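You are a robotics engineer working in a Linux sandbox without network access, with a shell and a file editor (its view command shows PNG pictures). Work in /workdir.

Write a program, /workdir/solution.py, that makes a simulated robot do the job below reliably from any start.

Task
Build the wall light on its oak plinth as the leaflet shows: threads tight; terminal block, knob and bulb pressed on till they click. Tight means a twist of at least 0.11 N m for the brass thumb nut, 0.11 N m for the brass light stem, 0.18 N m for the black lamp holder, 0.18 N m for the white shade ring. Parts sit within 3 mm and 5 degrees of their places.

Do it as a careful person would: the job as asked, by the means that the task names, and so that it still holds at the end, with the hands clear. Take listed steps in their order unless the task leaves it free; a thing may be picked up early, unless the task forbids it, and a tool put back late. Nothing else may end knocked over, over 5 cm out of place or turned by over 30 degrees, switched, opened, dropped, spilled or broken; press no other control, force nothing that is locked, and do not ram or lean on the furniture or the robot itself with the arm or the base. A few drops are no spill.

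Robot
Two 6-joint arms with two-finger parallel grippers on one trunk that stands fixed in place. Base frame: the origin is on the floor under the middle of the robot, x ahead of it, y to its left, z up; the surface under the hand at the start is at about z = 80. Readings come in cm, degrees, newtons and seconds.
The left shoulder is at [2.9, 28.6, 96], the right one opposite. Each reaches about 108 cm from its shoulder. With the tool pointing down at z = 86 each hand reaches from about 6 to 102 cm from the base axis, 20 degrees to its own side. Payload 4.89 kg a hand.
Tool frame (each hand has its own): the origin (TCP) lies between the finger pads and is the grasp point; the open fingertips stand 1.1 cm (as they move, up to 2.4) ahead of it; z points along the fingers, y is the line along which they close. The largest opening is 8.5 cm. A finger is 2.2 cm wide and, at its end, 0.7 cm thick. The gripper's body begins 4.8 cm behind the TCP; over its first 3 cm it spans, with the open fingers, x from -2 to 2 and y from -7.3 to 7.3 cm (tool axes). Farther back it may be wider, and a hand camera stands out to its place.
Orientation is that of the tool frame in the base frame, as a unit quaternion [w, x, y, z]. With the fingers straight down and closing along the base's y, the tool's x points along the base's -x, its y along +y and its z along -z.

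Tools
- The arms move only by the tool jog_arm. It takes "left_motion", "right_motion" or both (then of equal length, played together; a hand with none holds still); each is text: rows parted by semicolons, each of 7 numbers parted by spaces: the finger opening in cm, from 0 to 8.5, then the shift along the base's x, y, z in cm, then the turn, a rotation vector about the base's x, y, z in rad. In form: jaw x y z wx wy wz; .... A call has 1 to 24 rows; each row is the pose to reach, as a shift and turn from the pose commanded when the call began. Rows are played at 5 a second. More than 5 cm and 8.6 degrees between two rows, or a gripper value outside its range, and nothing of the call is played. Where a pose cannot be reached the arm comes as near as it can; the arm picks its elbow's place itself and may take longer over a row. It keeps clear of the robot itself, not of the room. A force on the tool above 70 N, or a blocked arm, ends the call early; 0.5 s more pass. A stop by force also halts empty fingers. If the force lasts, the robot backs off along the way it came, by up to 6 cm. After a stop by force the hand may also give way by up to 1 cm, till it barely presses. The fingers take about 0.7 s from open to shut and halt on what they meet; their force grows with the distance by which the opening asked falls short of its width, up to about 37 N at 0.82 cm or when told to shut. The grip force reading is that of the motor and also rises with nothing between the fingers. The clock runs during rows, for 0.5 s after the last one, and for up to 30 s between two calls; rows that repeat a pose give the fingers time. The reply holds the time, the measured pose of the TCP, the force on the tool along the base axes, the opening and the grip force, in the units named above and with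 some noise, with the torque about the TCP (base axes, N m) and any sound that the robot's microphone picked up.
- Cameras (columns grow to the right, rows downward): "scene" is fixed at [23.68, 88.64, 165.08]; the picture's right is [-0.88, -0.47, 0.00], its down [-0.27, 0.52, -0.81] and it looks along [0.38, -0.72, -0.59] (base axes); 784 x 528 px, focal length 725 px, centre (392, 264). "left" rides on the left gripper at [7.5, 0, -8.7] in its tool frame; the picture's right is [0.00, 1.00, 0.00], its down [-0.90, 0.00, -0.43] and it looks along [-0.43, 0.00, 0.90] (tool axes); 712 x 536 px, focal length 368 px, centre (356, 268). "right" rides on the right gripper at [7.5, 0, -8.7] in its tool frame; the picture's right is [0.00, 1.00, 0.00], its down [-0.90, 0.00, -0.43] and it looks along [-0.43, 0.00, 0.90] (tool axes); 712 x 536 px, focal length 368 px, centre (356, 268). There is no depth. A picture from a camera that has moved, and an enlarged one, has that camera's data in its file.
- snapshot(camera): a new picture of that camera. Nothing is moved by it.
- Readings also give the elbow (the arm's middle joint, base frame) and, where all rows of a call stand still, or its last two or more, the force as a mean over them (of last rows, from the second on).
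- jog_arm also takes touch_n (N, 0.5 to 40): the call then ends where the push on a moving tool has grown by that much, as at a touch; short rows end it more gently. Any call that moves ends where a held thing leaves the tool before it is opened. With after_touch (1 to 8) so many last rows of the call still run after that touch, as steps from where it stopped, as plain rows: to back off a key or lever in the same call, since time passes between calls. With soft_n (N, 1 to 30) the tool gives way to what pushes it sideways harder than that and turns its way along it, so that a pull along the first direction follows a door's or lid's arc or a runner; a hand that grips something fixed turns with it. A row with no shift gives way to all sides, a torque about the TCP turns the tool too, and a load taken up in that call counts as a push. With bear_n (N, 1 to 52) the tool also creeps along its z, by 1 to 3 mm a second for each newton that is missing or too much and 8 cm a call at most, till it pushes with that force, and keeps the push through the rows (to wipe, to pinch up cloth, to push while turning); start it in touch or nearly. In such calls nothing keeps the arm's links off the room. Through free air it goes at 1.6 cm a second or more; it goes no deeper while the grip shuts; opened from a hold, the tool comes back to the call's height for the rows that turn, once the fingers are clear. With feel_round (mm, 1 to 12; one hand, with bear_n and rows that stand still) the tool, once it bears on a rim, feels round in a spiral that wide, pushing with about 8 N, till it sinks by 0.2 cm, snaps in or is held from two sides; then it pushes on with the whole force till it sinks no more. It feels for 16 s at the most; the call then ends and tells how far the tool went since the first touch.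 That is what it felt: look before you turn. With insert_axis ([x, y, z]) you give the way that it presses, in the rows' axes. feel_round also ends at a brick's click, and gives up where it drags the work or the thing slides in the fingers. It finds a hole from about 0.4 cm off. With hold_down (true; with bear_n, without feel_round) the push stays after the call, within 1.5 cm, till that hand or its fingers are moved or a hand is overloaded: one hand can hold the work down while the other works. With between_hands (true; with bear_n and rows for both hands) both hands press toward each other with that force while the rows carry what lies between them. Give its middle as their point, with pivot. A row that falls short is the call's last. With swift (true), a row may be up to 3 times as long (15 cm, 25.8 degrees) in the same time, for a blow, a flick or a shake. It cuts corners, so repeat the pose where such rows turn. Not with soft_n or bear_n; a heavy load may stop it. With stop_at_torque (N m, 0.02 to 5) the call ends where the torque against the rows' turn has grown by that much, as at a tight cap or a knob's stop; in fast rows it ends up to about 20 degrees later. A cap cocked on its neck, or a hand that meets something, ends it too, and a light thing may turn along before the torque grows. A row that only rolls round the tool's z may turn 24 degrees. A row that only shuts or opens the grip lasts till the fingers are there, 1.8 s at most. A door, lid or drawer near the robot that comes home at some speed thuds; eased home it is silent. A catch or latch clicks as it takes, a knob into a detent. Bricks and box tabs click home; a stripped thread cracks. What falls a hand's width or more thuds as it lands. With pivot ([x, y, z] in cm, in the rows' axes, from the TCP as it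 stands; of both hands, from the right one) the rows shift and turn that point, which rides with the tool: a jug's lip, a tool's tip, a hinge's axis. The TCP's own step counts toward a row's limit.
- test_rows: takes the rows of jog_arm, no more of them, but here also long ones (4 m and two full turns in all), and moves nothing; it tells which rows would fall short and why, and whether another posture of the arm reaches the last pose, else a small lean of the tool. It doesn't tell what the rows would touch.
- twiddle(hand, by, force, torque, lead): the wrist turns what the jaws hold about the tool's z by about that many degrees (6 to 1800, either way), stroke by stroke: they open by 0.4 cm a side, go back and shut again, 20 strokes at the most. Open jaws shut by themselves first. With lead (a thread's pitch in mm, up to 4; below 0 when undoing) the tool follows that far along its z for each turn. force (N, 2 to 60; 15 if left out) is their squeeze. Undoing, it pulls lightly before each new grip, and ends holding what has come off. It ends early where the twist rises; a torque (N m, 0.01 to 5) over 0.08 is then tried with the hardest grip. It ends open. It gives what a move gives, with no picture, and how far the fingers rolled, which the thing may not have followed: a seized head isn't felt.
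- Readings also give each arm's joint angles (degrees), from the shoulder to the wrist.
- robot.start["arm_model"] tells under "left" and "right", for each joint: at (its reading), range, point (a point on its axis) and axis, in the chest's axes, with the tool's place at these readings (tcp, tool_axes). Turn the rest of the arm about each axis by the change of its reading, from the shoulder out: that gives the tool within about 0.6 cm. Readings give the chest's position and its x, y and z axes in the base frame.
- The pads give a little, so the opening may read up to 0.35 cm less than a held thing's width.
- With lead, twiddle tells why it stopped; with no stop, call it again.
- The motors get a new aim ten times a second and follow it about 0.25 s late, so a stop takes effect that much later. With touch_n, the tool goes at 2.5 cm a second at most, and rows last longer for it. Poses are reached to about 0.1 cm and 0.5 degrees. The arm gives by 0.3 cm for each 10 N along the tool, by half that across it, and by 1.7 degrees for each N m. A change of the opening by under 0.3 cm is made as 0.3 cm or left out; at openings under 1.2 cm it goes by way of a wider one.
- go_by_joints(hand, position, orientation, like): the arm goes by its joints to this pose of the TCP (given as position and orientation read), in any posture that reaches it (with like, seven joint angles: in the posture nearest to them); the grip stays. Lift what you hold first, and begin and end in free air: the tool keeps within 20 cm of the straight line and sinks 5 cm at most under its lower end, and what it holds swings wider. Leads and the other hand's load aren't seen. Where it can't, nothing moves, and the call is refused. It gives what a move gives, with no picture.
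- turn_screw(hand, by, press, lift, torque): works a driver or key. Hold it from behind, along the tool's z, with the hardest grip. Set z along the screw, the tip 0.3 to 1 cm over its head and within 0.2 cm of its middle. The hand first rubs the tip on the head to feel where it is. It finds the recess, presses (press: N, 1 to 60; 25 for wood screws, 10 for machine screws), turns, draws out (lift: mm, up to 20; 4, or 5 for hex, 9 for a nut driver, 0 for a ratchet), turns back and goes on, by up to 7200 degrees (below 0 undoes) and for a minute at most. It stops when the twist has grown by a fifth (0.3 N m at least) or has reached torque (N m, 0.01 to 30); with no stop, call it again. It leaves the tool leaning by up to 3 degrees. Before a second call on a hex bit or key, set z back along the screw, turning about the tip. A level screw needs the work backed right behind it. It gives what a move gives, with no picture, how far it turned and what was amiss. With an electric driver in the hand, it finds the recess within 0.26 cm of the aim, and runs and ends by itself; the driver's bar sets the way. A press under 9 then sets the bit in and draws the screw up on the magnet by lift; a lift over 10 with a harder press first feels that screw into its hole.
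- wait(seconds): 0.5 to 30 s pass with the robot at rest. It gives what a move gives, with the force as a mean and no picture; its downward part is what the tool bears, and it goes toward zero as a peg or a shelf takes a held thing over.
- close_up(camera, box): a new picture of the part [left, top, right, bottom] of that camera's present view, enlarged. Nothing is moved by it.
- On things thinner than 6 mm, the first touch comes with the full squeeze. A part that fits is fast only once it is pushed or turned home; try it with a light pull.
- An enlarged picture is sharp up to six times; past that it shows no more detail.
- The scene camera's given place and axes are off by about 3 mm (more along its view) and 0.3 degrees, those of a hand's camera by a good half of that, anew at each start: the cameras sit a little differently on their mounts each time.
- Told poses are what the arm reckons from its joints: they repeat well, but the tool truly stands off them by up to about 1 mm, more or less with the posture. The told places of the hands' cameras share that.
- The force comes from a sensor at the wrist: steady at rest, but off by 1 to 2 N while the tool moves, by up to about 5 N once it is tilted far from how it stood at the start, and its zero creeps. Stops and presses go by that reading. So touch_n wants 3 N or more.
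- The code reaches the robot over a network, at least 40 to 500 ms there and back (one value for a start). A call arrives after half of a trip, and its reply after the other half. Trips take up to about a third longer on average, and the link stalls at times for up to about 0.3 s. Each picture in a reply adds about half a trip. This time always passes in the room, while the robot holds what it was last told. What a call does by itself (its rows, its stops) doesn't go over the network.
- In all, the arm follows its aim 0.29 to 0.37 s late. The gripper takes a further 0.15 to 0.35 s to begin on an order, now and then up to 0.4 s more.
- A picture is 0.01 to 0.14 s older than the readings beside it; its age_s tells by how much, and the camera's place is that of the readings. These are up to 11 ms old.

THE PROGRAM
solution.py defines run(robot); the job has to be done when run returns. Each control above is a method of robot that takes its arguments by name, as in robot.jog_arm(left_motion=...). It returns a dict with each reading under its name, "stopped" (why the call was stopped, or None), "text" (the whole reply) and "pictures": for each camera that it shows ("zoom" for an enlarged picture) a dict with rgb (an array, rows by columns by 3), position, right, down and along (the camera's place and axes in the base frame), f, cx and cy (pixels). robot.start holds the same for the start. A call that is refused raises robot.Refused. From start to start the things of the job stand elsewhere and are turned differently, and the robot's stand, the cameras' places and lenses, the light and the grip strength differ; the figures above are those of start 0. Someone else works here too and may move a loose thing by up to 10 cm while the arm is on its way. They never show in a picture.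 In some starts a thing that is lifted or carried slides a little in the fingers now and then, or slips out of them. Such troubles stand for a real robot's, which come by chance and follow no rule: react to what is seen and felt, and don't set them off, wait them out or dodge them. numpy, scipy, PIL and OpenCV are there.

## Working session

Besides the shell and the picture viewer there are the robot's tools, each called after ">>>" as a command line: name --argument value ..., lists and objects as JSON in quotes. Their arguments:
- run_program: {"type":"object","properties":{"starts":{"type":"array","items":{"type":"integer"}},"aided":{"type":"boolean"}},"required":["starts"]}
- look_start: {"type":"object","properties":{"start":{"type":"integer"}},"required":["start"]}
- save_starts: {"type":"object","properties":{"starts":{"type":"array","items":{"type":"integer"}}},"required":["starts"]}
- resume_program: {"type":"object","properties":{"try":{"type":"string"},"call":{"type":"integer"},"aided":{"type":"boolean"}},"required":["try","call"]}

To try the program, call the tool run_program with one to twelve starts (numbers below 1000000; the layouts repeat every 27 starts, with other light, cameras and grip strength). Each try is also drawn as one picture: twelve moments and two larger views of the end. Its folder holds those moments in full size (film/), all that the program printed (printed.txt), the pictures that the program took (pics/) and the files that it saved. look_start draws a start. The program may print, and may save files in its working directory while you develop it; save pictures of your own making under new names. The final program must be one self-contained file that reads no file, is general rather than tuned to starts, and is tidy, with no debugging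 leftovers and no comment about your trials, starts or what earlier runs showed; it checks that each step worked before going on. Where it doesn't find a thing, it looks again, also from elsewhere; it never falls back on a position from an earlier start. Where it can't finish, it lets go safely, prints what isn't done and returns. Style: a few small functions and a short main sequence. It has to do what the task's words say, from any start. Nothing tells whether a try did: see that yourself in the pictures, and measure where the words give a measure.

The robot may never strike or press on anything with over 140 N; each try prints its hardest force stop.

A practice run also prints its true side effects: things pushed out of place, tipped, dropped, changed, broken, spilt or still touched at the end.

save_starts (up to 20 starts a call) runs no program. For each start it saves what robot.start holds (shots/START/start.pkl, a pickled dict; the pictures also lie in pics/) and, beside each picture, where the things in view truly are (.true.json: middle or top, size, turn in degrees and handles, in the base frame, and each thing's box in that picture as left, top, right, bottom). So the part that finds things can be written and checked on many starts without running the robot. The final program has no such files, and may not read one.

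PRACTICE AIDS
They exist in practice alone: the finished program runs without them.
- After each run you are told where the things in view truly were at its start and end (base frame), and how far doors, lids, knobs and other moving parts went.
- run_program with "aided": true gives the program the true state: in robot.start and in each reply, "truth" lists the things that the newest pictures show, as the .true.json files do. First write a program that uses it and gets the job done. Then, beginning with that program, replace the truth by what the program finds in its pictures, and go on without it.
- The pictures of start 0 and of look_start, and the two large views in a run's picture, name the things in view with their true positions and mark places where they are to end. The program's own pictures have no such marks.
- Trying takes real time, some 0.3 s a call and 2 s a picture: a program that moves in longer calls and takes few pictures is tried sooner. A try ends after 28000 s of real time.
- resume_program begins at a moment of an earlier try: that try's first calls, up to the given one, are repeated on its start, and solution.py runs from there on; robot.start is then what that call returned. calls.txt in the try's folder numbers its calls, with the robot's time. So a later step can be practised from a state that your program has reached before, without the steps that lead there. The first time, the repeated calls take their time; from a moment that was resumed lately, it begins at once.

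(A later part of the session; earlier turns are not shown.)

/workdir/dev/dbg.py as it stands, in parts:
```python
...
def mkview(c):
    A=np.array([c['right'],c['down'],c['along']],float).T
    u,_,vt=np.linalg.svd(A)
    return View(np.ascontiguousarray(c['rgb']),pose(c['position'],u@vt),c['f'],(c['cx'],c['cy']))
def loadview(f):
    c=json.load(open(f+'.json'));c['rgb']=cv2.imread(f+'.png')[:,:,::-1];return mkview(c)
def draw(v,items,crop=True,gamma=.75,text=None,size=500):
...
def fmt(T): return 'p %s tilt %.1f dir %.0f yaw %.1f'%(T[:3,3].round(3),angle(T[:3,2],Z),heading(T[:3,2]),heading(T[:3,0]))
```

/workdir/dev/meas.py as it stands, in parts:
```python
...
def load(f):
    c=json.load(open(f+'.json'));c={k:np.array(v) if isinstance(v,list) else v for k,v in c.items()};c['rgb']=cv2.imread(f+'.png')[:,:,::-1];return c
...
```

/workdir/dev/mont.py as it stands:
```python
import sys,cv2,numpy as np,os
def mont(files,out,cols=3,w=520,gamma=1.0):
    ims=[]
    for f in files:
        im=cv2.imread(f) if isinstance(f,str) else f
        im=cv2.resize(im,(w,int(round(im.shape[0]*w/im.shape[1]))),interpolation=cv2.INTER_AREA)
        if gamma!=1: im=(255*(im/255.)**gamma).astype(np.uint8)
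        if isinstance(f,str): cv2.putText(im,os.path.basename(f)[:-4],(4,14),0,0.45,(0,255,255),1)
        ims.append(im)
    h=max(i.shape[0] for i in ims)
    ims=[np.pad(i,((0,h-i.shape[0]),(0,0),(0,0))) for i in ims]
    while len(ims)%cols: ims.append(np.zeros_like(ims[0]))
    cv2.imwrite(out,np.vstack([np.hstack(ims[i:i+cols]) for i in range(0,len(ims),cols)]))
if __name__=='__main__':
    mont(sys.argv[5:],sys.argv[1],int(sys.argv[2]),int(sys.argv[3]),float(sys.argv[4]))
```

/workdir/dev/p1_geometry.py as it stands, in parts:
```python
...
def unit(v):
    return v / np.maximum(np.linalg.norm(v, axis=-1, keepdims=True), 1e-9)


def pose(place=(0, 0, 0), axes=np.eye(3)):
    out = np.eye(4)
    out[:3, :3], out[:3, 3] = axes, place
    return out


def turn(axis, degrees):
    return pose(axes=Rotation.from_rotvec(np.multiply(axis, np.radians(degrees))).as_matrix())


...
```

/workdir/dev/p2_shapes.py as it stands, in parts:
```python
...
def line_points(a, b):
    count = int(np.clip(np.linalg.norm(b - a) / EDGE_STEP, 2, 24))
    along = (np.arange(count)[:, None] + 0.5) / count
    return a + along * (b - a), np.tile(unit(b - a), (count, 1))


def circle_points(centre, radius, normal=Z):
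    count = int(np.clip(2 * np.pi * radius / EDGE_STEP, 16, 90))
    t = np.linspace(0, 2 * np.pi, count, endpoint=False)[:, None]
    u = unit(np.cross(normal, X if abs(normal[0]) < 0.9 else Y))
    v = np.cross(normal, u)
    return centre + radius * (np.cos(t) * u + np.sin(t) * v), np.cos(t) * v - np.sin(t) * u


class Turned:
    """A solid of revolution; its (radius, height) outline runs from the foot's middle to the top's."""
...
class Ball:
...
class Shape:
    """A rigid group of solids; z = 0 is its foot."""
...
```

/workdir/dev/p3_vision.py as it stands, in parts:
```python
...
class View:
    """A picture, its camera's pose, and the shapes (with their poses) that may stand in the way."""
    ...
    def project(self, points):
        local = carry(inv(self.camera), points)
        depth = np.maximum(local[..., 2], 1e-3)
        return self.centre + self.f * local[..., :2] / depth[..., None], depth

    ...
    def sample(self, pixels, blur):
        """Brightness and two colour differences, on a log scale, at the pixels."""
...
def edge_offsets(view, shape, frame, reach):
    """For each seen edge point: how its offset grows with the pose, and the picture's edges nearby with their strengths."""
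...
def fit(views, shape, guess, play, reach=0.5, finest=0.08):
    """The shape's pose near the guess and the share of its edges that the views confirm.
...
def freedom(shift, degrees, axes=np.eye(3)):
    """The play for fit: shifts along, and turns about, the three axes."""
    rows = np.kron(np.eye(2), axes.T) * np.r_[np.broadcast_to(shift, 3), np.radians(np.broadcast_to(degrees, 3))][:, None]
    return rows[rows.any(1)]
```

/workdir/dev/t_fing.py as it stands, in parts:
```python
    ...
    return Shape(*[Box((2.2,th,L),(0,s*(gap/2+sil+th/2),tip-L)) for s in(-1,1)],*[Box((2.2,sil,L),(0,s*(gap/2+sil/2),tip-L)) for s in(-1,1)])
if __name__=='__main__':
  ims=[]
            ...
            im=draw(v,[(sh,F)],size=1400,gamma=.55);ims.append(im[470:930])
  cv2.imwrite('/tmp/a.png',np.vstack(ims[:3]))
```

```bash
cd /workdir/dev; cat > t_cal.py <<'E'
from dbg import *
import pickle
out=pickle.load(open('../runs/007_start1/views.pkl','rb'))
nom=np.array([[0,1,0],[-.903,0,-.43],[-.43,0,.903]]).T
class Lines:
    def __init__(s,L):
        s.lines=[line_points(np.array(a,float),np.array(b,float)) for a,b in L];p=np.array(L).reshape(-1,3);s.low,s.high=p.min(0),p.max(0)
    def holds(s,p): return np.zeros(p.shape[:-1],bool)
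    def edges(s,e): return s.lines
def padmarks(gap,tip=1.1):
    L=[];g=gap/2
    for s in(-1,1):
        a,b,r,f=s*(g+.115),s*(g+.64),tip-3.754,tip-.37
        L+=[((1.1,a,r),(1.1,a,f)),((1.1,b,r),(1.1,b,f)),((1.1,a,r),(1.1,b,r)),((1.1,a,f),(1.1,b,f)),((-1.1,s*g,r+.6),(-1.1,s*g,f)),((-.7,s*g,tip),(.7,s*g,tip))]
    return Shape(Lines(L))
if __name__=='__main__':
  fix={};ims=[]
  for side,tag,p,R,gap,pic in out:
    T=pose(p,R);v=mkview(pic);M=inv(T)@v.camera
    print(side,tag,'told',M[:3,3].round(2),np.degrees(Rotation.from_matrix(M[:3,:3]@nom.T).as_rotvec()).round(2),end=' ')
    if tag=='pads':
        w=View(v.rgb,M if gap>8.4 else fix[side],v.f,v.centre+.5)
        tip=1.1-4.3+np.sqrt(5.715**2-(gap/2-.5)**2)
        F,sc=fit([w],padmarks(gap,tip),np.eye(4),freedom(.3,0),.4,.06)
        F2,sc2=fit([w],padmarks(gap,tip),F,freedom(.3,.3),.1,.04)
        print('gap',gap,'tip %.2f'%tip,F[:3,3].round(3),'%.2f'%sc,'|',F2[:3,3].round(3),np.degrees(Rotation.from_matrix(F2[:3,:3]).as_rotvec()).round(2),'%.2f'%sc2,end='')
        if gap>8.4: fix[side]=inv(F)@M;fix[side+'d']=inv(M)@fix[side]
    print()
  pickle.dump(fix,open('fix1.pkl','wb'))
  SH=Shape(*[Turned(STUD, (x, 0, 0.15)) for x in (-3.6,3.6)], Box((8.8, 2.4, 0.15), (0, 0, 0)))
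  for side in('left','right'):
   for usefix in(0,1):
    vs=[]
    for sd,tag,p,R,gap,pic in out:
        if sd==side and tag=='studs':
            v=mkview(pic);vs.append(View(v.rgb,v.camera@(fix[side+'d'] if usefix else np.eye(4)),v.f,v.centre+.5))
    F,sc=fit(vs,SH,pose([81,-2.5,83.1])@turn(Z,90),freedom(.3,(0,0,2)),.4,.06);print(side,usefix,'all',fmt(F),'%.2f'%sc)
    for v in vs:
        G,sc=fit([v],SH,F,freedom((.3,.3,0),(0,0,2)),.4,.06);print('    ',fmt(G),'%.2f'%sc)
        if usefix and side=='left': ims.append(draw(v,[(SH,G)],size=600))
  mont(ims[:3],'/tmp/a.png',3,600)
E
python3 t_cal.py
```

```text
left pads told [ 7.57 -0.03 -8.73] [ 0.07  0.05 -0.04] gap 8.52 tip 1.10 [ 0.244 -0.04  -0.099] 0.65 | [ 0.239 -0.046 -0.098] [-0.04 -0.1  -0.15] 0.56
right pads told [ 7.53  0.05 -8.81] [ 0.05  0.04 -0.05] gap 8.52 tip 1.10 [ 0.08   0.165 -0.067] 0.67 | [ 0.077  0.164 -0.07 ] [ 0.06  0.01 -0.06] 0.56
left pads told [ 7.56 -0.03 -8.73] [ 0.08  0.05 -0.04] gap 7.04 tip 1.65 [-0.008 -0.002  0.   ] 0.56 | [-0.025  0.005  0.002] [ 0.21 -0.17  0.05] 0.50
left pads told [ 7.56 -0.03 -8.73] [ 0.08  0.05 -0.04] gap 5.52 tip 2.05 [ 0.015 -0.002 -0.054] 0.58 | [ 0.006 -0.003 -0.063] [ 0.03 -0.31 -0.1 ] 0.54
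left pads told [ 7.56 -0.03 -8.73] [ 0.08  0.05 -0.04] gap 4.04 tip 2.31 [ 0.006 -0.004 -0.053] 0.48 | [-0.018  0.007 -0.041] [ 0.25 -0.21  0.11] 0.45
left pads told [ 7.56 -0.03 -8.73] [ 0.08  0.05 -0.04] gap 2.52 tip 2.46 [ 0.065 -0.004 -0.143] 0.52 | [ 0.062 -0.004 -0.141] [ 0.05 -0.01 -0.01] 0.47
left pads told [ 7.56 -0.03 -8.73] [ 0.08  0.05 -0.04] gap 1.32 tip 2.51 [ 0.103 -0.003 -0.282] 0.54 | [ 0.103 -0.002 -0.279] [ 0.04 -0.01 -0.05] 0.49
left studs told [ 7.44 -0.09 -8.7 ] [-0.04 -0.08 -0.12] 
left studs told [ 7.53 -0.07 -8.74] [ 0.11 -0.   -0.11] 
left studs told [ 7.56 -0.03 -8.69] [ 0.08 -0.03 -0.01] 
left studs told [ 7.56  0.03 -8.72] [-0.02  0.05 -0.09] 
left studs told [ 7.49  0.09 -8.71] [-0.03  0.03 -0.07] 
left shaft told [ 7.59 -0.01 -8.7 ] [ 0.07  0.02 -0.  ] 
left shaft told [ 7.57 -0.04 -8.69] [ 0.09 -0.07 -0.11] 
left plinth told [ 7.56 -0.02 -8.69] [ 0.11 -0.03 -0.09] 
right studs told [ 7.57 -0.07 -8.8 ] [-0.05 -0.09 -0.06] 
right studs told [ 7.53  0.01 -8.81] [ 0.14 -0.08  0.01] 
right studs told [ 7.56  0.03 -8.79] [ 0.03 -0.04 -0.09] 
right studs told [ 7.48  0.07 -8.83] [ 0.1   0.02 -0.04] 
right studs told [ 7.45 -0.02 -8.82] [-0.08  0.01 -0.08] 
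right shaft told [ 7.55  0.07 -8.79] [ 0.02  0.01 -0.04] 
right shaft told [ 7.56 -0.02 -8.81] [-0.01 -0.06  0.01] 
right plinth told [ 7.54  0.05 -8.81] [ 0.04 -0.03 -0.01] 
left 0 all p [80.856 -2.519 82.832] tilt 0.0 dir 0 yaw 89.9 0.19
     p [80.873 -2.529 82.832] tilt 0.0 dir 0 yaw 90.4 0.32
     p [80.861 -2.511 82.832] tilt 0.0 dir 0 yaw 89.8 0.24
     p [80.904 -2.51  82.832] tilt 0.0 dir 0 yaw 90.0 0.25
     p [80.959 -2.508 82.832] tilt 0.0 dir 0 yaw 91.4 0.28
     p [80.781 -2.528 82.832] tilt 0.0 dir 0 yaw 88.9 0.25
left 1 all p [80.869 -2.58  83.221] tilt 0.0 dir 0 yaw 90.2 0.21
     p [80.933 -2.573 83.221] tilt 0.0 dir 0 yaw 89.2 0.28
     p [80.88  -2.537 83.221] tilt 0.0 dir 0 yaw 91.0 0.30
     p [80.872 -2.585 83.221] tilt 0.0 dir 0 yaw 90.2 0.32
     p [80.796 -2.56  83.221] tilt 0.0 dir 0 yaw 89.0 0.31
     p [80.895 -2.622 83.221] tilt 0.0 dir 0 yaw 91.5 0.29
right 0 all p [80.978 -2.322 83.194] tilt 0.0 dir 0 yaw 90.1 0.18
     p [81.07  -2.468 83.194] tilt 0.0 dir 0 yaw 90.1 0.38
     p [81.074 -2.398 83.194] tilt 0.0 dir 0 yaw 90.1 0.31
     p [80.932 -2.318 83.194] tilt 0.0 dir 0 yaw 90.2 0.40
     p [80.866 -2.359 83.194] tilt 0.0 dir 0 yaw 90.1 0.34
     p [80.871 -2.475 83.194] tilt 0.0 dir 0 yaw 90.0 0.42
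right 1 all p [80.982 -2.448 83.34 ] tilt 0.0 dir 0 yaw 89.4 0.18
     p [80.977 -2.335 83.34 ] tilt 0.0 dir 0 yaw 89.4 0.27
     p [80.873 -2.433 83.34 ] tilt 0.0 dir 0 yaw 90.9 0.29
     p [80.901 -2.535 83.34 ] tilt 0.0 dir 0 yaw 90.2 0.31
     p [80.95  -2.498 83.34 ] tilt 0.0 dir 0 yaw 89.2 0.30
     p [80.978 -2.329 83.34 ] tilt 0.0 dir 0 yaw 90.1 0.32
```

View /tmp/a.png

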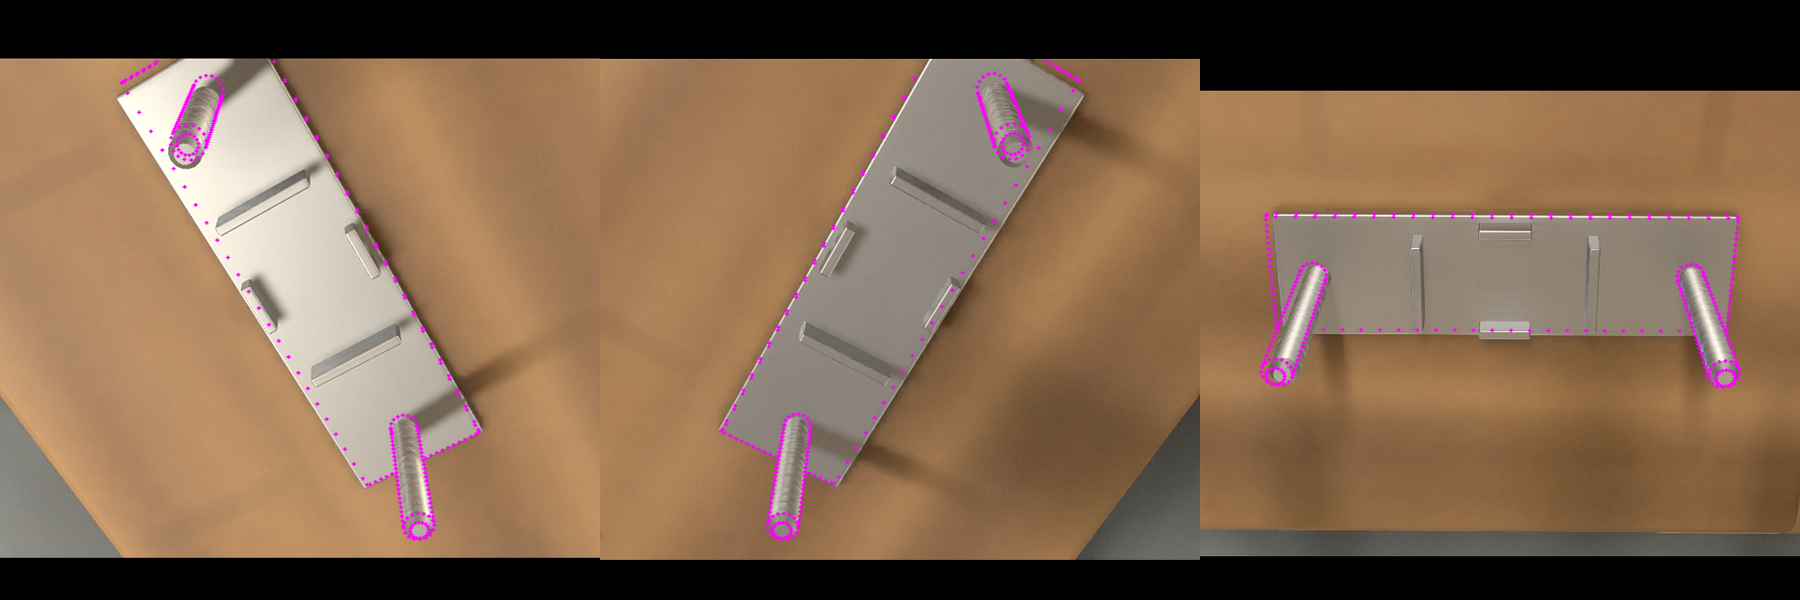

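```bash
cd /workdir/dev; cat > tune.py <<'E'
from dbg import *
def score(v,sh,T,w=.015):
    g,pl,st=edge_offsets(v,sh,T,.06)
    return (st*np.exp(-.5*(pl/w)**2)).max(1).mean() if len(g) else 0
def tune(build,P,samples,play,sweeps=(.06,.03,.015),span=3):
    P=dict(P);Ts=[T for _,T in samples]
    for st in sweeps:
        sh=build(**P)
        Ts=[fit([v],sh,T,play,.2,.06)[0] for (v,_),T in zip(samples,Ts)]
        for k in P:
            c=P[k]+st*np.arange(-span,span+1)
            s=[np.mean([score(v,sh,T,max(st/2,.012)) for (v,_),T in zip(samples,Ts)]) for sh in [build(**{**P,k:x}) for x in c]]
            P[k]=c[np.argmax(s-1e-4*abs(np.arange(-span,span+1)))]
        print({k:round(float(x),3) for k,x in P.items()},'%.2f'%max(s),flush=True)
    return P,build(**P),Ts
E
cat > t_geo2.py <<'E'
from tune import *
import pickle
out=pickle.load(open('../runs/007_start1/views.pkl','rb'));fix=pickle.load(open('fix1.pkl','rb'))
def views(tag):
    r=[]
    for sd,t,p,R,gap,pic in out:
        if t==tag: v=mkview(pic);r.append(View(v.rgb,pose(p,R)@fix[sd],v.f,v.centre+.5))
    return r
def studs(span,L,W,t,h,wx,wl,wh,cy,cl,ch):
    return Shape(*[Turned([(0,0),(.25,0),(.25,h-.1),(.15,h),(0,h)],(x,0,0)) for x in(-span,span)],Box((L,W,t),(0,0,0)),*[Box((.16,wl,wh),(x,0,t)) for x in(-wx,wx)],*[Box((cl,.16,ch),(0,y,t)) for y in(-cy,cy)])
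vs=views('studs')
P,sh,Ts=tune(studs,dict(span=3.6,L=8.6,W=2.6,t=.15,h=3.8,wx=1.62,wl=1.8,wh=.6,cy=1.03,cl=.9,ch=.5),[(v,pose([80.95,-2.5,83.1])@turn(Z,90)) for v in vs],freedom((.2,.2,.05),(0,0,1)))
for T in Ts: print(fmt(T))
for a in(0,5): print('joint',fmt(fit(vs[a:a+5],sh,Ts[a],freedom(.3,(0,0,1)),.3,.06)[0]))
ims=[draw(v,[(sh,T)],size=800)[150:650] for v,T in zip(vs,Ts)]
mont(ims[1:3],'/tmp/a.png',2,800)
def shaft(R,h,H,r): return Shape(Turned([(0, 0), (R, 0), (R, h), (r, h), (r, H-.1), (r-.1, H), (0, H)]))
vs=views('shaft')
P,sh,Ts=tune(shaft,dict(R=.9,h=.3,H=1.6,r=.3),[(v,pose([81,-11.75,83.1])) for v in vs],freedom((.3,.3,.05),0))
for T in Ts: print(fmt(T))
for a in(0,2): print('joint',fmt(fit(vs[a:a+2],sh,Ts[a],freedom(.3,0),.3,.06)[0]))
E
time python3 t_geo2.py
```

```text
{'span': 3.6, 'L': 8.78, 'W': 2.6, 't': 0.15, 'h': 3.8, 'wx': 1.68, 'wl': 1.74, 'wh': 0.66, 'cy': 1.03, 'cl': 0.96, 'ch': 0.44} 0.68
{'span': 3.6, 'L': 8.78, 'W': 2.6, 't': 0.15, 'h': 3.77, 'wx': 1.65, 'wl': 1.77, 'wh': 0.63, 'cy': 1.06, 'cl': 0.99, 'ch': 0.47} 0.61
{'span': 3.6, 'L': 8.78, 'W': 2.585, 't': 0.15, 'h': 3.77, 'wx': 1.665, 'wl': 1.77, 'wh': 0.585, 'cy': 1.06, 'cl': 0.975, 'ch': 0.455} 0.60
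p [80.911 -2.584 82.96 ] tilt 0.0 dir 0 yaw 90.0
p [80.997 -2.594 82.995] tilt 0.0 dir 0 yaw 90.0
p [80.977 -2.514 83.022] tilt 0.0 dir 0 yaw 90.1
p [80.996 -2.486 82.992] tilt 0.0 dir 0 yaw 90.1
p [80.931 -2.477 83.017] tilt 0.0 dir 0 yaw 90.1
p [80.97  -2.493 83.101] tilt 0.0 dir 0 yaw 90.1
p [81.029 -2.483 83.1  ] tilt 0.0 dir 0 yaw 90.1
p [81.022 -2.478 83.158] tilt 0.0 dir 0 yaw 90.1
p [81.028 -2.431 83.113] tilt 0.0 dir 0 yaw 90.1
p [80.994 -2.407 83.105] tilt 0.0 dir 0 yaw 90.0
joint p [80.946 -2.501 83.085] tilt 0.0 dir 0 yaw 90.2
joint p [81.011 -2.45  83.192] tilt 0.0 dir 0 yaw 90.0
{'R': 0.9, 'h': 0.3, 'H': 1.42, 'r': 0.3} 0.25
{'R': 0.9, 'h': 0.3, 'H': 1.51, 'r': 0.3} 0.20
{'R': 0.9, 'h': 0.3, 'H': 1.51, 'r': 0.3} 0.18
p [ 81.069 -11.819  83.128] tilt 0.0 dir 0 yaw 0.0
p [ 80.805 -11.831  83.117] tilt 0.0 dir 0 yaw 0.0
p [ 81.051 -11.81   83.104] tilt 0.0 dir 0 yaw 0.0
p [ 81.007 -11.777  83.11 ] tilt 0.0 dir 0 yaw 0.0
joint p [ 81.081 -11.819  83.104] tilt 0.0 dir 0 yaw 0.0
joint p [ 81.006 -11.811  83.043] tilt 0.0 dir 0 yaw 0.0
real	0m8.870s
user	0m8.905s
sys	0m0.204s
```

View /tmp/a.png

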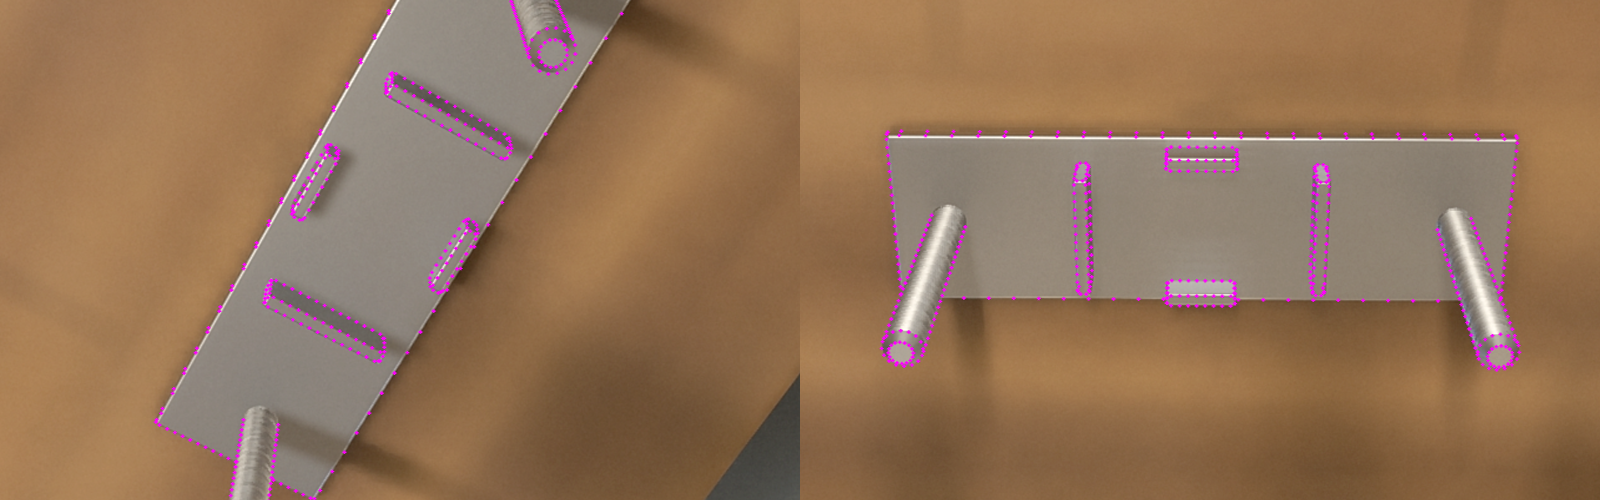

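```bash
cd /workdir/dev; cat > t_geo3.py <<'E'
from tune import *
import sys
D='../runs/006_start1/'
def T_(*o,**k): return Shape(Turned(*o,**k))
J={
'rose':(lambda a,c,b,rb,B,hx,hr:Shape(Turned([(0,0),(5.5,0),(5.5,a),(c,b),(rb,b),(rb,B),(.5,B),(.5,4.88),(.4,5),(0,5)]),*[Turned([(0,0),(hr,0),(0,.01)],(x,0,b)) for x in(-hx,hx)]),dict(a=2.42,c=5.3,b=2.62,rb=1.2,B=4.0,hx=3.6,hr=.32),pose([86.37,13.45,80.75])@turn(Z,90)),
'cup':(lambda ri,f1,f0,rh,b:T_([(rh,0),(2.2,b),(2.2,1.3),(ri,1.3),(ri,f1),(rh,f0)]),dict(ri=2.07,f1=.35,f0=.2,rh=.55,b=.15),pose([76.1,14.97,80.75])),
'nut':(lambda R,a,r:T_([(0,0),(R,0),(R,a),(r,1.7),(0,1.7)]),dict(R=.8,a=1.4,r=.5),pose([62.657,26.952,79.847])),
'knob':(lambda R,a,r:T_([(0,0),(R,0),(R,a),(r,1.7),(0,1.7)]),dict(R=1.4,a=1.5,r=1.2),pose([64.757,-4.185,80.078])),
'holder':(lambda r0,f0,f1,r1,c,rt,rb,rb2:T_([(0,0),(r0,0),(r0,f0),(2,f0),(2,f1),(r1,f1),(r1,c),(rt,4.5),(rb,4.5),(rb2,4.38),(rb2,3.3),(0,3.3)]),dict(r0=1.4,f0=2,f1=2.3,r1=1.4,c=4.35,rt=1.25,rb=.9,rb2=.8),pose([59.899,-11.014,80.094])),
'ring':(lambda R,a,r,ri,h:T_([(ri,0),(R,0),(R,a),(r,h),(ri,h)]),dict(R=2.1,a=1.1,r=2,ri=1.45,h=1.2),pose([68.163,-38.404,80.103])),
'shade':(lambda rh,f0,f1,b,ri,R:T_([(rh,0),(R,b),(R,3),(ri,3),(ri,f1),(rh,f0)]),dict(rh=1.47,f0=.15,f1=1.2,b=1.,ri=6.88,R=7),pose([84.7,-25.53,81.0])),
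'block':(lambda L,W,h,l,w,dx,t:Shape(Box((L,W,h),(0,0,0)),*[Box((l,w,t),(x,0,h)) for x in(-dx,0,dx)]),dict(L=3,W=1.8,h=1.2,l=.7,w=1.4,dx=.9,t=.2),pose([69.72,16.83,80.8])@turn(Z,66.4)),
'stem':(lambda a,rb,rb2,rn:T_([(0,1.1),(rb2,1.1),(rb2,.1),(rb,0),(.9,0),(.9,a),(rn,a),(rn,6.58),(rn-.1,6.7),(0,6.7)]),dict(a=5.5,rb=.6,rb2=.52,rn=.5),pose([61.2,3.16,80.8])@turn(Z,14.4)@turn(X,90)),
'shaft':(lambda R,h,H,r:T_([(0,0),(R,0),(R,h),(r,h),(r,H-.1),(r-.1,H),(0,H)]),dict(R=.9,h=.3,H=1.6,r=.3),pose([81,-11.65,83.15])),
}
ims=[]
for n,(b,P,T) in J.items():
    if n not in sys.argv[1:]: continue
    vs=[loadview(D+n+'_'+k) for k in ('top','side')];print(n)
    P,sh,Ts=tune(b,P,[(v,T) for v in vs],freedom((.15,.15,.15),(0,0,1) if n in('rose','block','stem') else 0),(.08,.04,.02,.01))
    print([fmt(T) for T in Ts])
    ims+=[draw(v,[(sh,T)],text=n) for v,T in zip(vs,Ts)]
mont(ims,'/tmp/a.png',5,380)
E
time python3 t_geo3.py rose cup nut knob holder ring shade block stem shaft | awk 'NR%6==1||NR%6==5||NR%6==0'
```

```text
rose
{'a': 2.29, 'c': 5.22, 'b': 2.62, 'rb': 1.2, 'B': 4.09, 'hx': 3.62, 'hr': 0.32} 0.51
['p [86.366 13.447 80.805] tilt 0.0 dir 0 yaw 89.7', 'p [86.356 13.465 80.722] tilt 0.0 dir 0 yaw 90.1']
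cup
{'ri': 2.07, 'f1': 0.31, 'f0': 0.2, 'rh': 0.55, 'b': 0.21} 0.71
['p [76.126 14.935 81.159] tilt 0.0 dir 0 yaw 0.0', 'p [75.982 14.976 80.824] tilt 0.0 dir 0 yaw 0.0']
nut
{'R': 0.8, 'a': 1.4, 'r': 0.5} 0.85
['p [62.646 26.897 80.009] tilt 0.0 dir 0 yaw 0.0', 'p [62.633 26.953 79.86 ] tilt 0.0 dir 0 yaw 0.0']
knob
{'R': 1.4, 'a': 1.5, 'r': 1.2} 0.79
['p [64.756 -4.187 80.071] tilt 0.0 dir 0 yaw 0.0', 'p [64.79  -4.14  80.058] tilt 0.0 dir 0 yaw 0.0']
holder
{'r0': 1.39, 'f0': 2.2, 'f1': 2.5, 'r1': 1.12, 'c': 4.43, 'rt': 1.25, 'rb': 0.91, 'rb2': 0.97} 0.73
['p [ 59.897 -11.021  80.012] tilt 0.0 dir 0 yaw 0.0', 'p [ 59.97  -10.994  80.054] tilt 0.0 dir 0 yaw 0.0']
ring
{'R': 2.1, 'a': 1.1, 'r': 2.0, 'ri': 1.45, 'h': 1.2} 0.69
['p [ 68.163 -38.399  80.09 ] tilt 0.0 dir 0 yaw 0.0', 'p [ 68.222 -38.415  80.071] tilt 0.0 dir 0 yaw 0.0']
shade
{'rh': 1.47, 'f0': 0.15, 'f1': 1.58, 'b': 1.12, 'ri': 7.13, 'R': 7.0} 0.57
['p [ 84.713 -25.529  81.238] tilt 0.0 dir 0 yaw 0.0', 'p [ 84.529 -25.498  81.129] tilt 0.0 dir 0 yaw 0.0']
block
{'L': 3.0, 'W': 1.8, 'h': 1.2, 'l': 0.69, 'w': 1.4, 'dx': 0.9, 't': 0.2} 0.57
['p [69.721 16.836 81.093] tilt 0.0 dir 0 yaw 66.5', 'p [69.718 16.901 80.865] tilt 0.0 dir 0 yaw 66.5']
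stem
{'a': 5.5, 'rb': 0.64, 'rb2': 0.53, 'rn': 0.39} 0.71
['p [61.089  3.183 80.631] tilt 90.0 dir -76 yaw 14.4', 'p [61.208  3.158 80.793] tilt 90.0 dir -75 yaw 14.5']
shaft
{'R': 0.54, 'h': 0.05, 'H': 1.48, 'r': 0.3} 0.25
['p [ 80.868 -11.375  83.155] tilt 0.0 dir 0 yaw 0.0', 'p [ 81.024 -11.607  83.086] tilt 0.0 dir 0 yaw 0.0']
real	0m6.788s
user	0m6.920s
sys	0m0.100s
```

View /tmp/a.png

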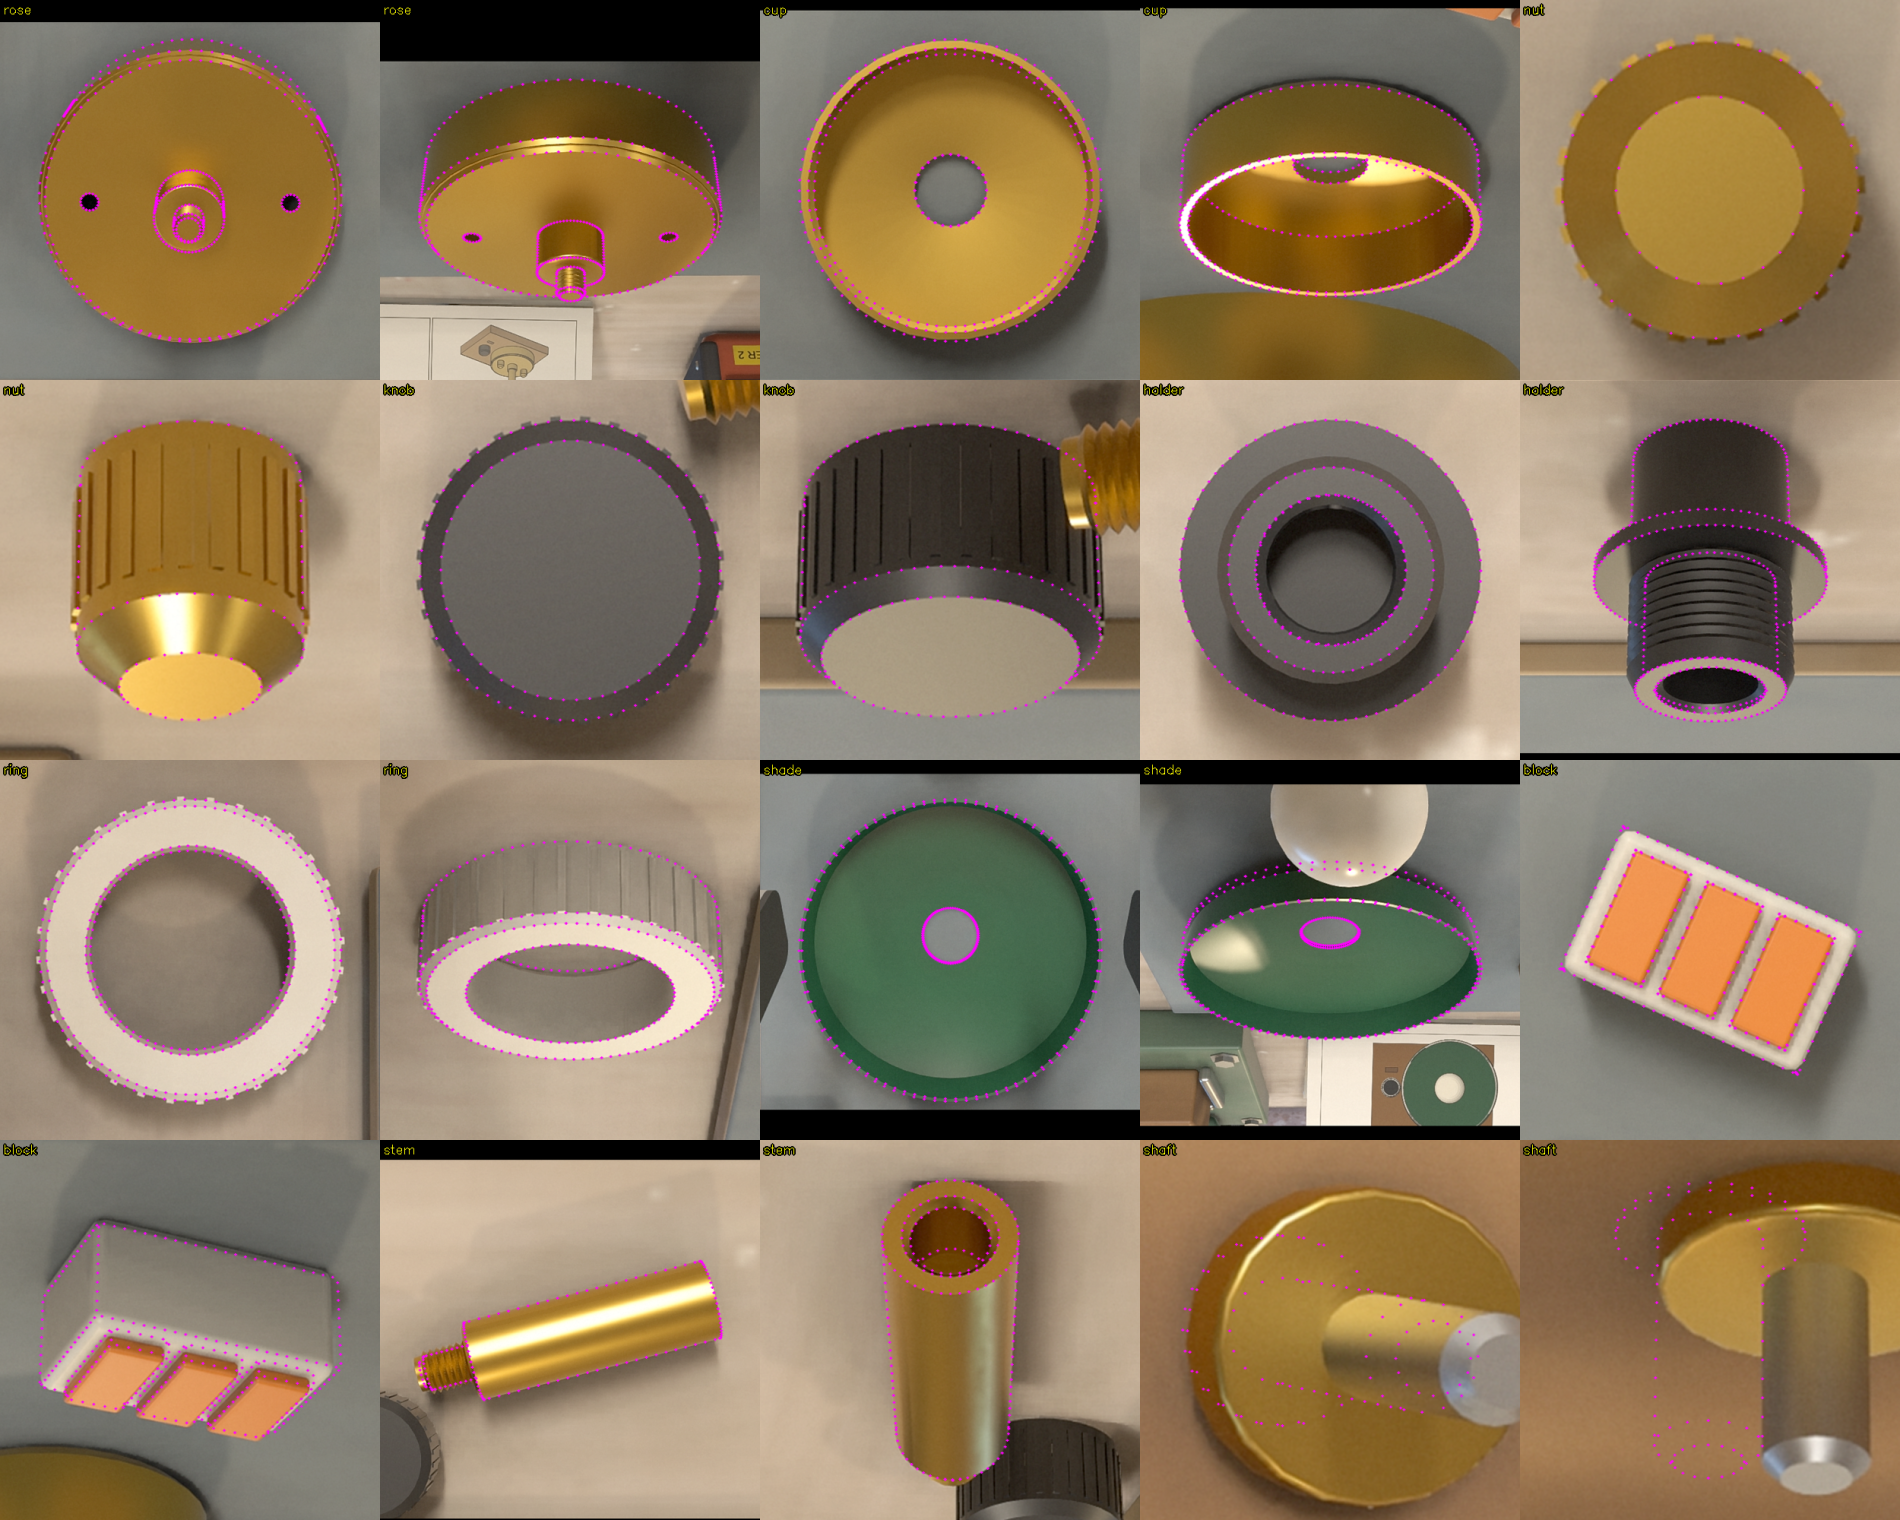

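```bash
cd /workdir/dev; cat > t_geo4.py <<'E'
from tune import *
from scipy.ndimage import maximum_filter
import pickle
D='../runs/006_start1/'
def rims(vs,c,rs,zs,n=10):
    S=np.zeros((len(vs),len(rs),len(zs)))
    for k,v in enumerate(vs):
      for i,r in enumerate(rs):
        for j,z in enumerate(zs):
            p,a=circle_points(np.array([c[0],c[1],z]),r);px,_=v.project(p);w=unit((v.project(p+.01*a)[0]-px)[:,::-1]*[1,-1])
            s=v.sample(np.stack([px-w*1.2,px+w*1.2],1),1.2);g=np.linalg.norm(s[:,0]-s[:,1],axis=1);S[k,i,j]=(g/(g+.1)).mean()
    S=S.prod(0)**(1/len(vs));pk=np.argwhere(S==maximum_filter(S,5));pk=sorted(pk,key=lambda q:-S[tuple(q)])[:n]
    print([(round(rs[i],2),round(zs[j]-c[2],2),round(S[i,j],2)) for i,j in pk])
np.set_printoptions(legacy='1.25')
vs=[loadview(D+'shade_'+k) for k in('top','side')]
rims(vs,[84.72,-25.53,80.97],np.arange(6.6,7.4,.03),np.arange(81,84.4,.03),6)
rims(vs,[84.72,-25.53,80.97],np.arange(1.2,2.4,.03),np.arange(80.7,82,.03),4)
vs=[loadview(D+'bulb_'+k) for k in('top','side')]
def bulb(R,c,rc,z0): return Shape(Turned([(0,0),(.7,0),(.7,z0),(rc,z0),(rc,c-1.95),(0,c-1.95)]),Ball(R,(0,0,c)))
tune(bulb,dict(R=2.25,c=4.15,rc=1.1,z0=1.2),[(v,pose([71.477,-24.987,80.971])) for v in vs],freedom(.05,0),(.04,.02))
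out=pickle.load(open('../runs/007_start1/views.pkl','rb'));fix=pickle.load(open('fix1.pkl','rb'))
vs=[View(mkview(pic).rgb,pose(p,R)@fix[sd],pic['f'],(pic['cx'],pic['cy'])) for sd,t,p,R,gap,pic in out if t=='shaft']
def shaft(R,h,H,r): return Shape(Turned([(0, 0), (R, 0), (R, h), (r, h), (r, H-.1), (r-.1, H), (0, H)]))
P,sh,Ts=tune(shaft,dict(R=.9,h=.3,H=1.6,r=.3),[(v,pose([81,-11.2,83.1])) for v in vs],freedom((.3,.3,.05),0))
for T in Ts: print(fmt(T))
E
python3 t_geo4.py
```

```text
[(7.05, 3.09, 0.79), (6.93, 1.5, 0.62), (6.78, 3.21, 0.39), (6.78, 2.7, 0.37), (6.93, 0.78, 0.33), (6.93, 0.93, 0.32)]
[(1.47, 0.21, 0.73), (1.35, 0.96, 0.22), (1.53, 1.02, 0.2), (2.13, -0.27, 0.17)]
{'R': 2.25, 'c': 4.15, 'rc': 0.98, 'z0': 1.28} 0.78
{'R': 2.25, 'c': 4.15, 'rc': 0.94, 'z0': 1.28} 0.74
{'R': 0.9, 'h': 0.3, 'H': 1.48, 'r': 0.3} 0.83
{'R': 0.9, 'h': 0.27, 'H': 1.48, 'r': 0.3} 0.75
{'R': 0.9, 'h': 0.27, 'H': 1.48, 'r': 0.3} 0.72
p [ 81.04  -11.22   82.993] tilt 0.0 dir 0 yaw 0.0
p [ 80.994 -11.257  83.004] tilt 0.0 dir 0 yaw 0.0
p [ 81.086 -11.209  83.089] tilt 0.0 dir 0 yaw 0.0
p [ 80.998 -11.28   82.992] tilt 0.0 dir 0 yaw 0.0
```

```bash
cd /workdir; python3 - <<'E'
import json,collections,numpy as np
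rel=collections.defaultdict(collections.Counter);PL={}
for s in range(27):
    th={}
    for c in ['scene','left','right']:
        for t in json.load(open(f'shots/{s}/pics/000_{c}.true.json'))['things']: th[(t['name'],tuple(t['centre']))]=t
    n={k[0]:np.array(k[1]) for k in th}
    pl=n.get('oak light plinth')
    if pl is None and 'oak moulding' in n: pl=n['oak moulding']+[9,44,0]
    if pl is None and 'drill driver chuck' in n: pl=n['drill driver chuck']-[7.7,41,0]
    if pl is None: print('none',s);continue
    PL[s]=pl[:2].round(1).tolist()
    for k,c in n.items():
        if not any(w in k for w in('brass','black','opal','white sh','green en','lever')): rel[k][tuple((c-[*pl[:2],0]).round(1).tolist())]+=1
print(PL);json.dump(PL,open('dev/plinths.json','w'))
for k,v in rel.items(): print(k,dict(v))
E
cd dev; python3 - <<'E'
from mont import *
import pickle
ims=[pickle.load(open(f'../shots/{s}/start.pkl','rb'))['pictures']['scene']['rgb'][:,:,::-1].copy() for s in(2,10,21,17)]
mont(ims,'/tmp/a.png',2,784,.8)
E
```

```text
none 19
{0: [81.0, -10.0], 1: [81.0, -5.0], 2: [81.0, 0.0], 3: [86.0, 5.0], 4: [81.0, -10.0], 5: [81.0, 5.0], 6: [86.0, 5.0], 7: [76.0, -10.0], 8: [86.0, -10.0], 9: [86.0, 10.0], 10: [81.0, 0.0], 11: [81.0, 10.0], 12: [81.0, -10.0], 13: [81.0, 5.0], 14: [86.0, -5.0], 15: [81.0, 10.0], 16: [76.0, 0.0], 17: [86.0, 5.0], 18: [86.0, 0.0], 20: [81.0, -5.0], 21: [76.0, 5.0], 22: [86.0, 5.0], 23: [81.0, 0.0], 24: [81.0, 0.0], 25: [86.0, 5.0], 26: [81.0, 0.0]}
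oak moulding {(-9.0, -44.0, 84.0): 24}
green block battery {(-2.0, -38.0, 80.8): 19}
drill driver chuck {(7.7, 41.0, 100.7): 18}
grey block battery {(8.0, -43.0, 83.9): 4}
smoke detector {(6.0, -43.0, 81.5): 4}
smoke detector test button {(3.8, -43.0, 83.4): 8}
oak light plinth {(0.0, 0.0, 83.9): 13}
wall light kit board {(0.0, 0.0, 81.0): 6}
glue gun switch {(-1.0, -62.0, 94.9): 1}
arbor press ram {(21.5, -33.0, 99.0): 1}
drill driver trigger {(17.2, 41.0, 95.9): 2}
drill driver {(18.5, 41.0, 94.4): 2}
drill driver direction switch {(20.2, 40.6, 97.4): 2}
```

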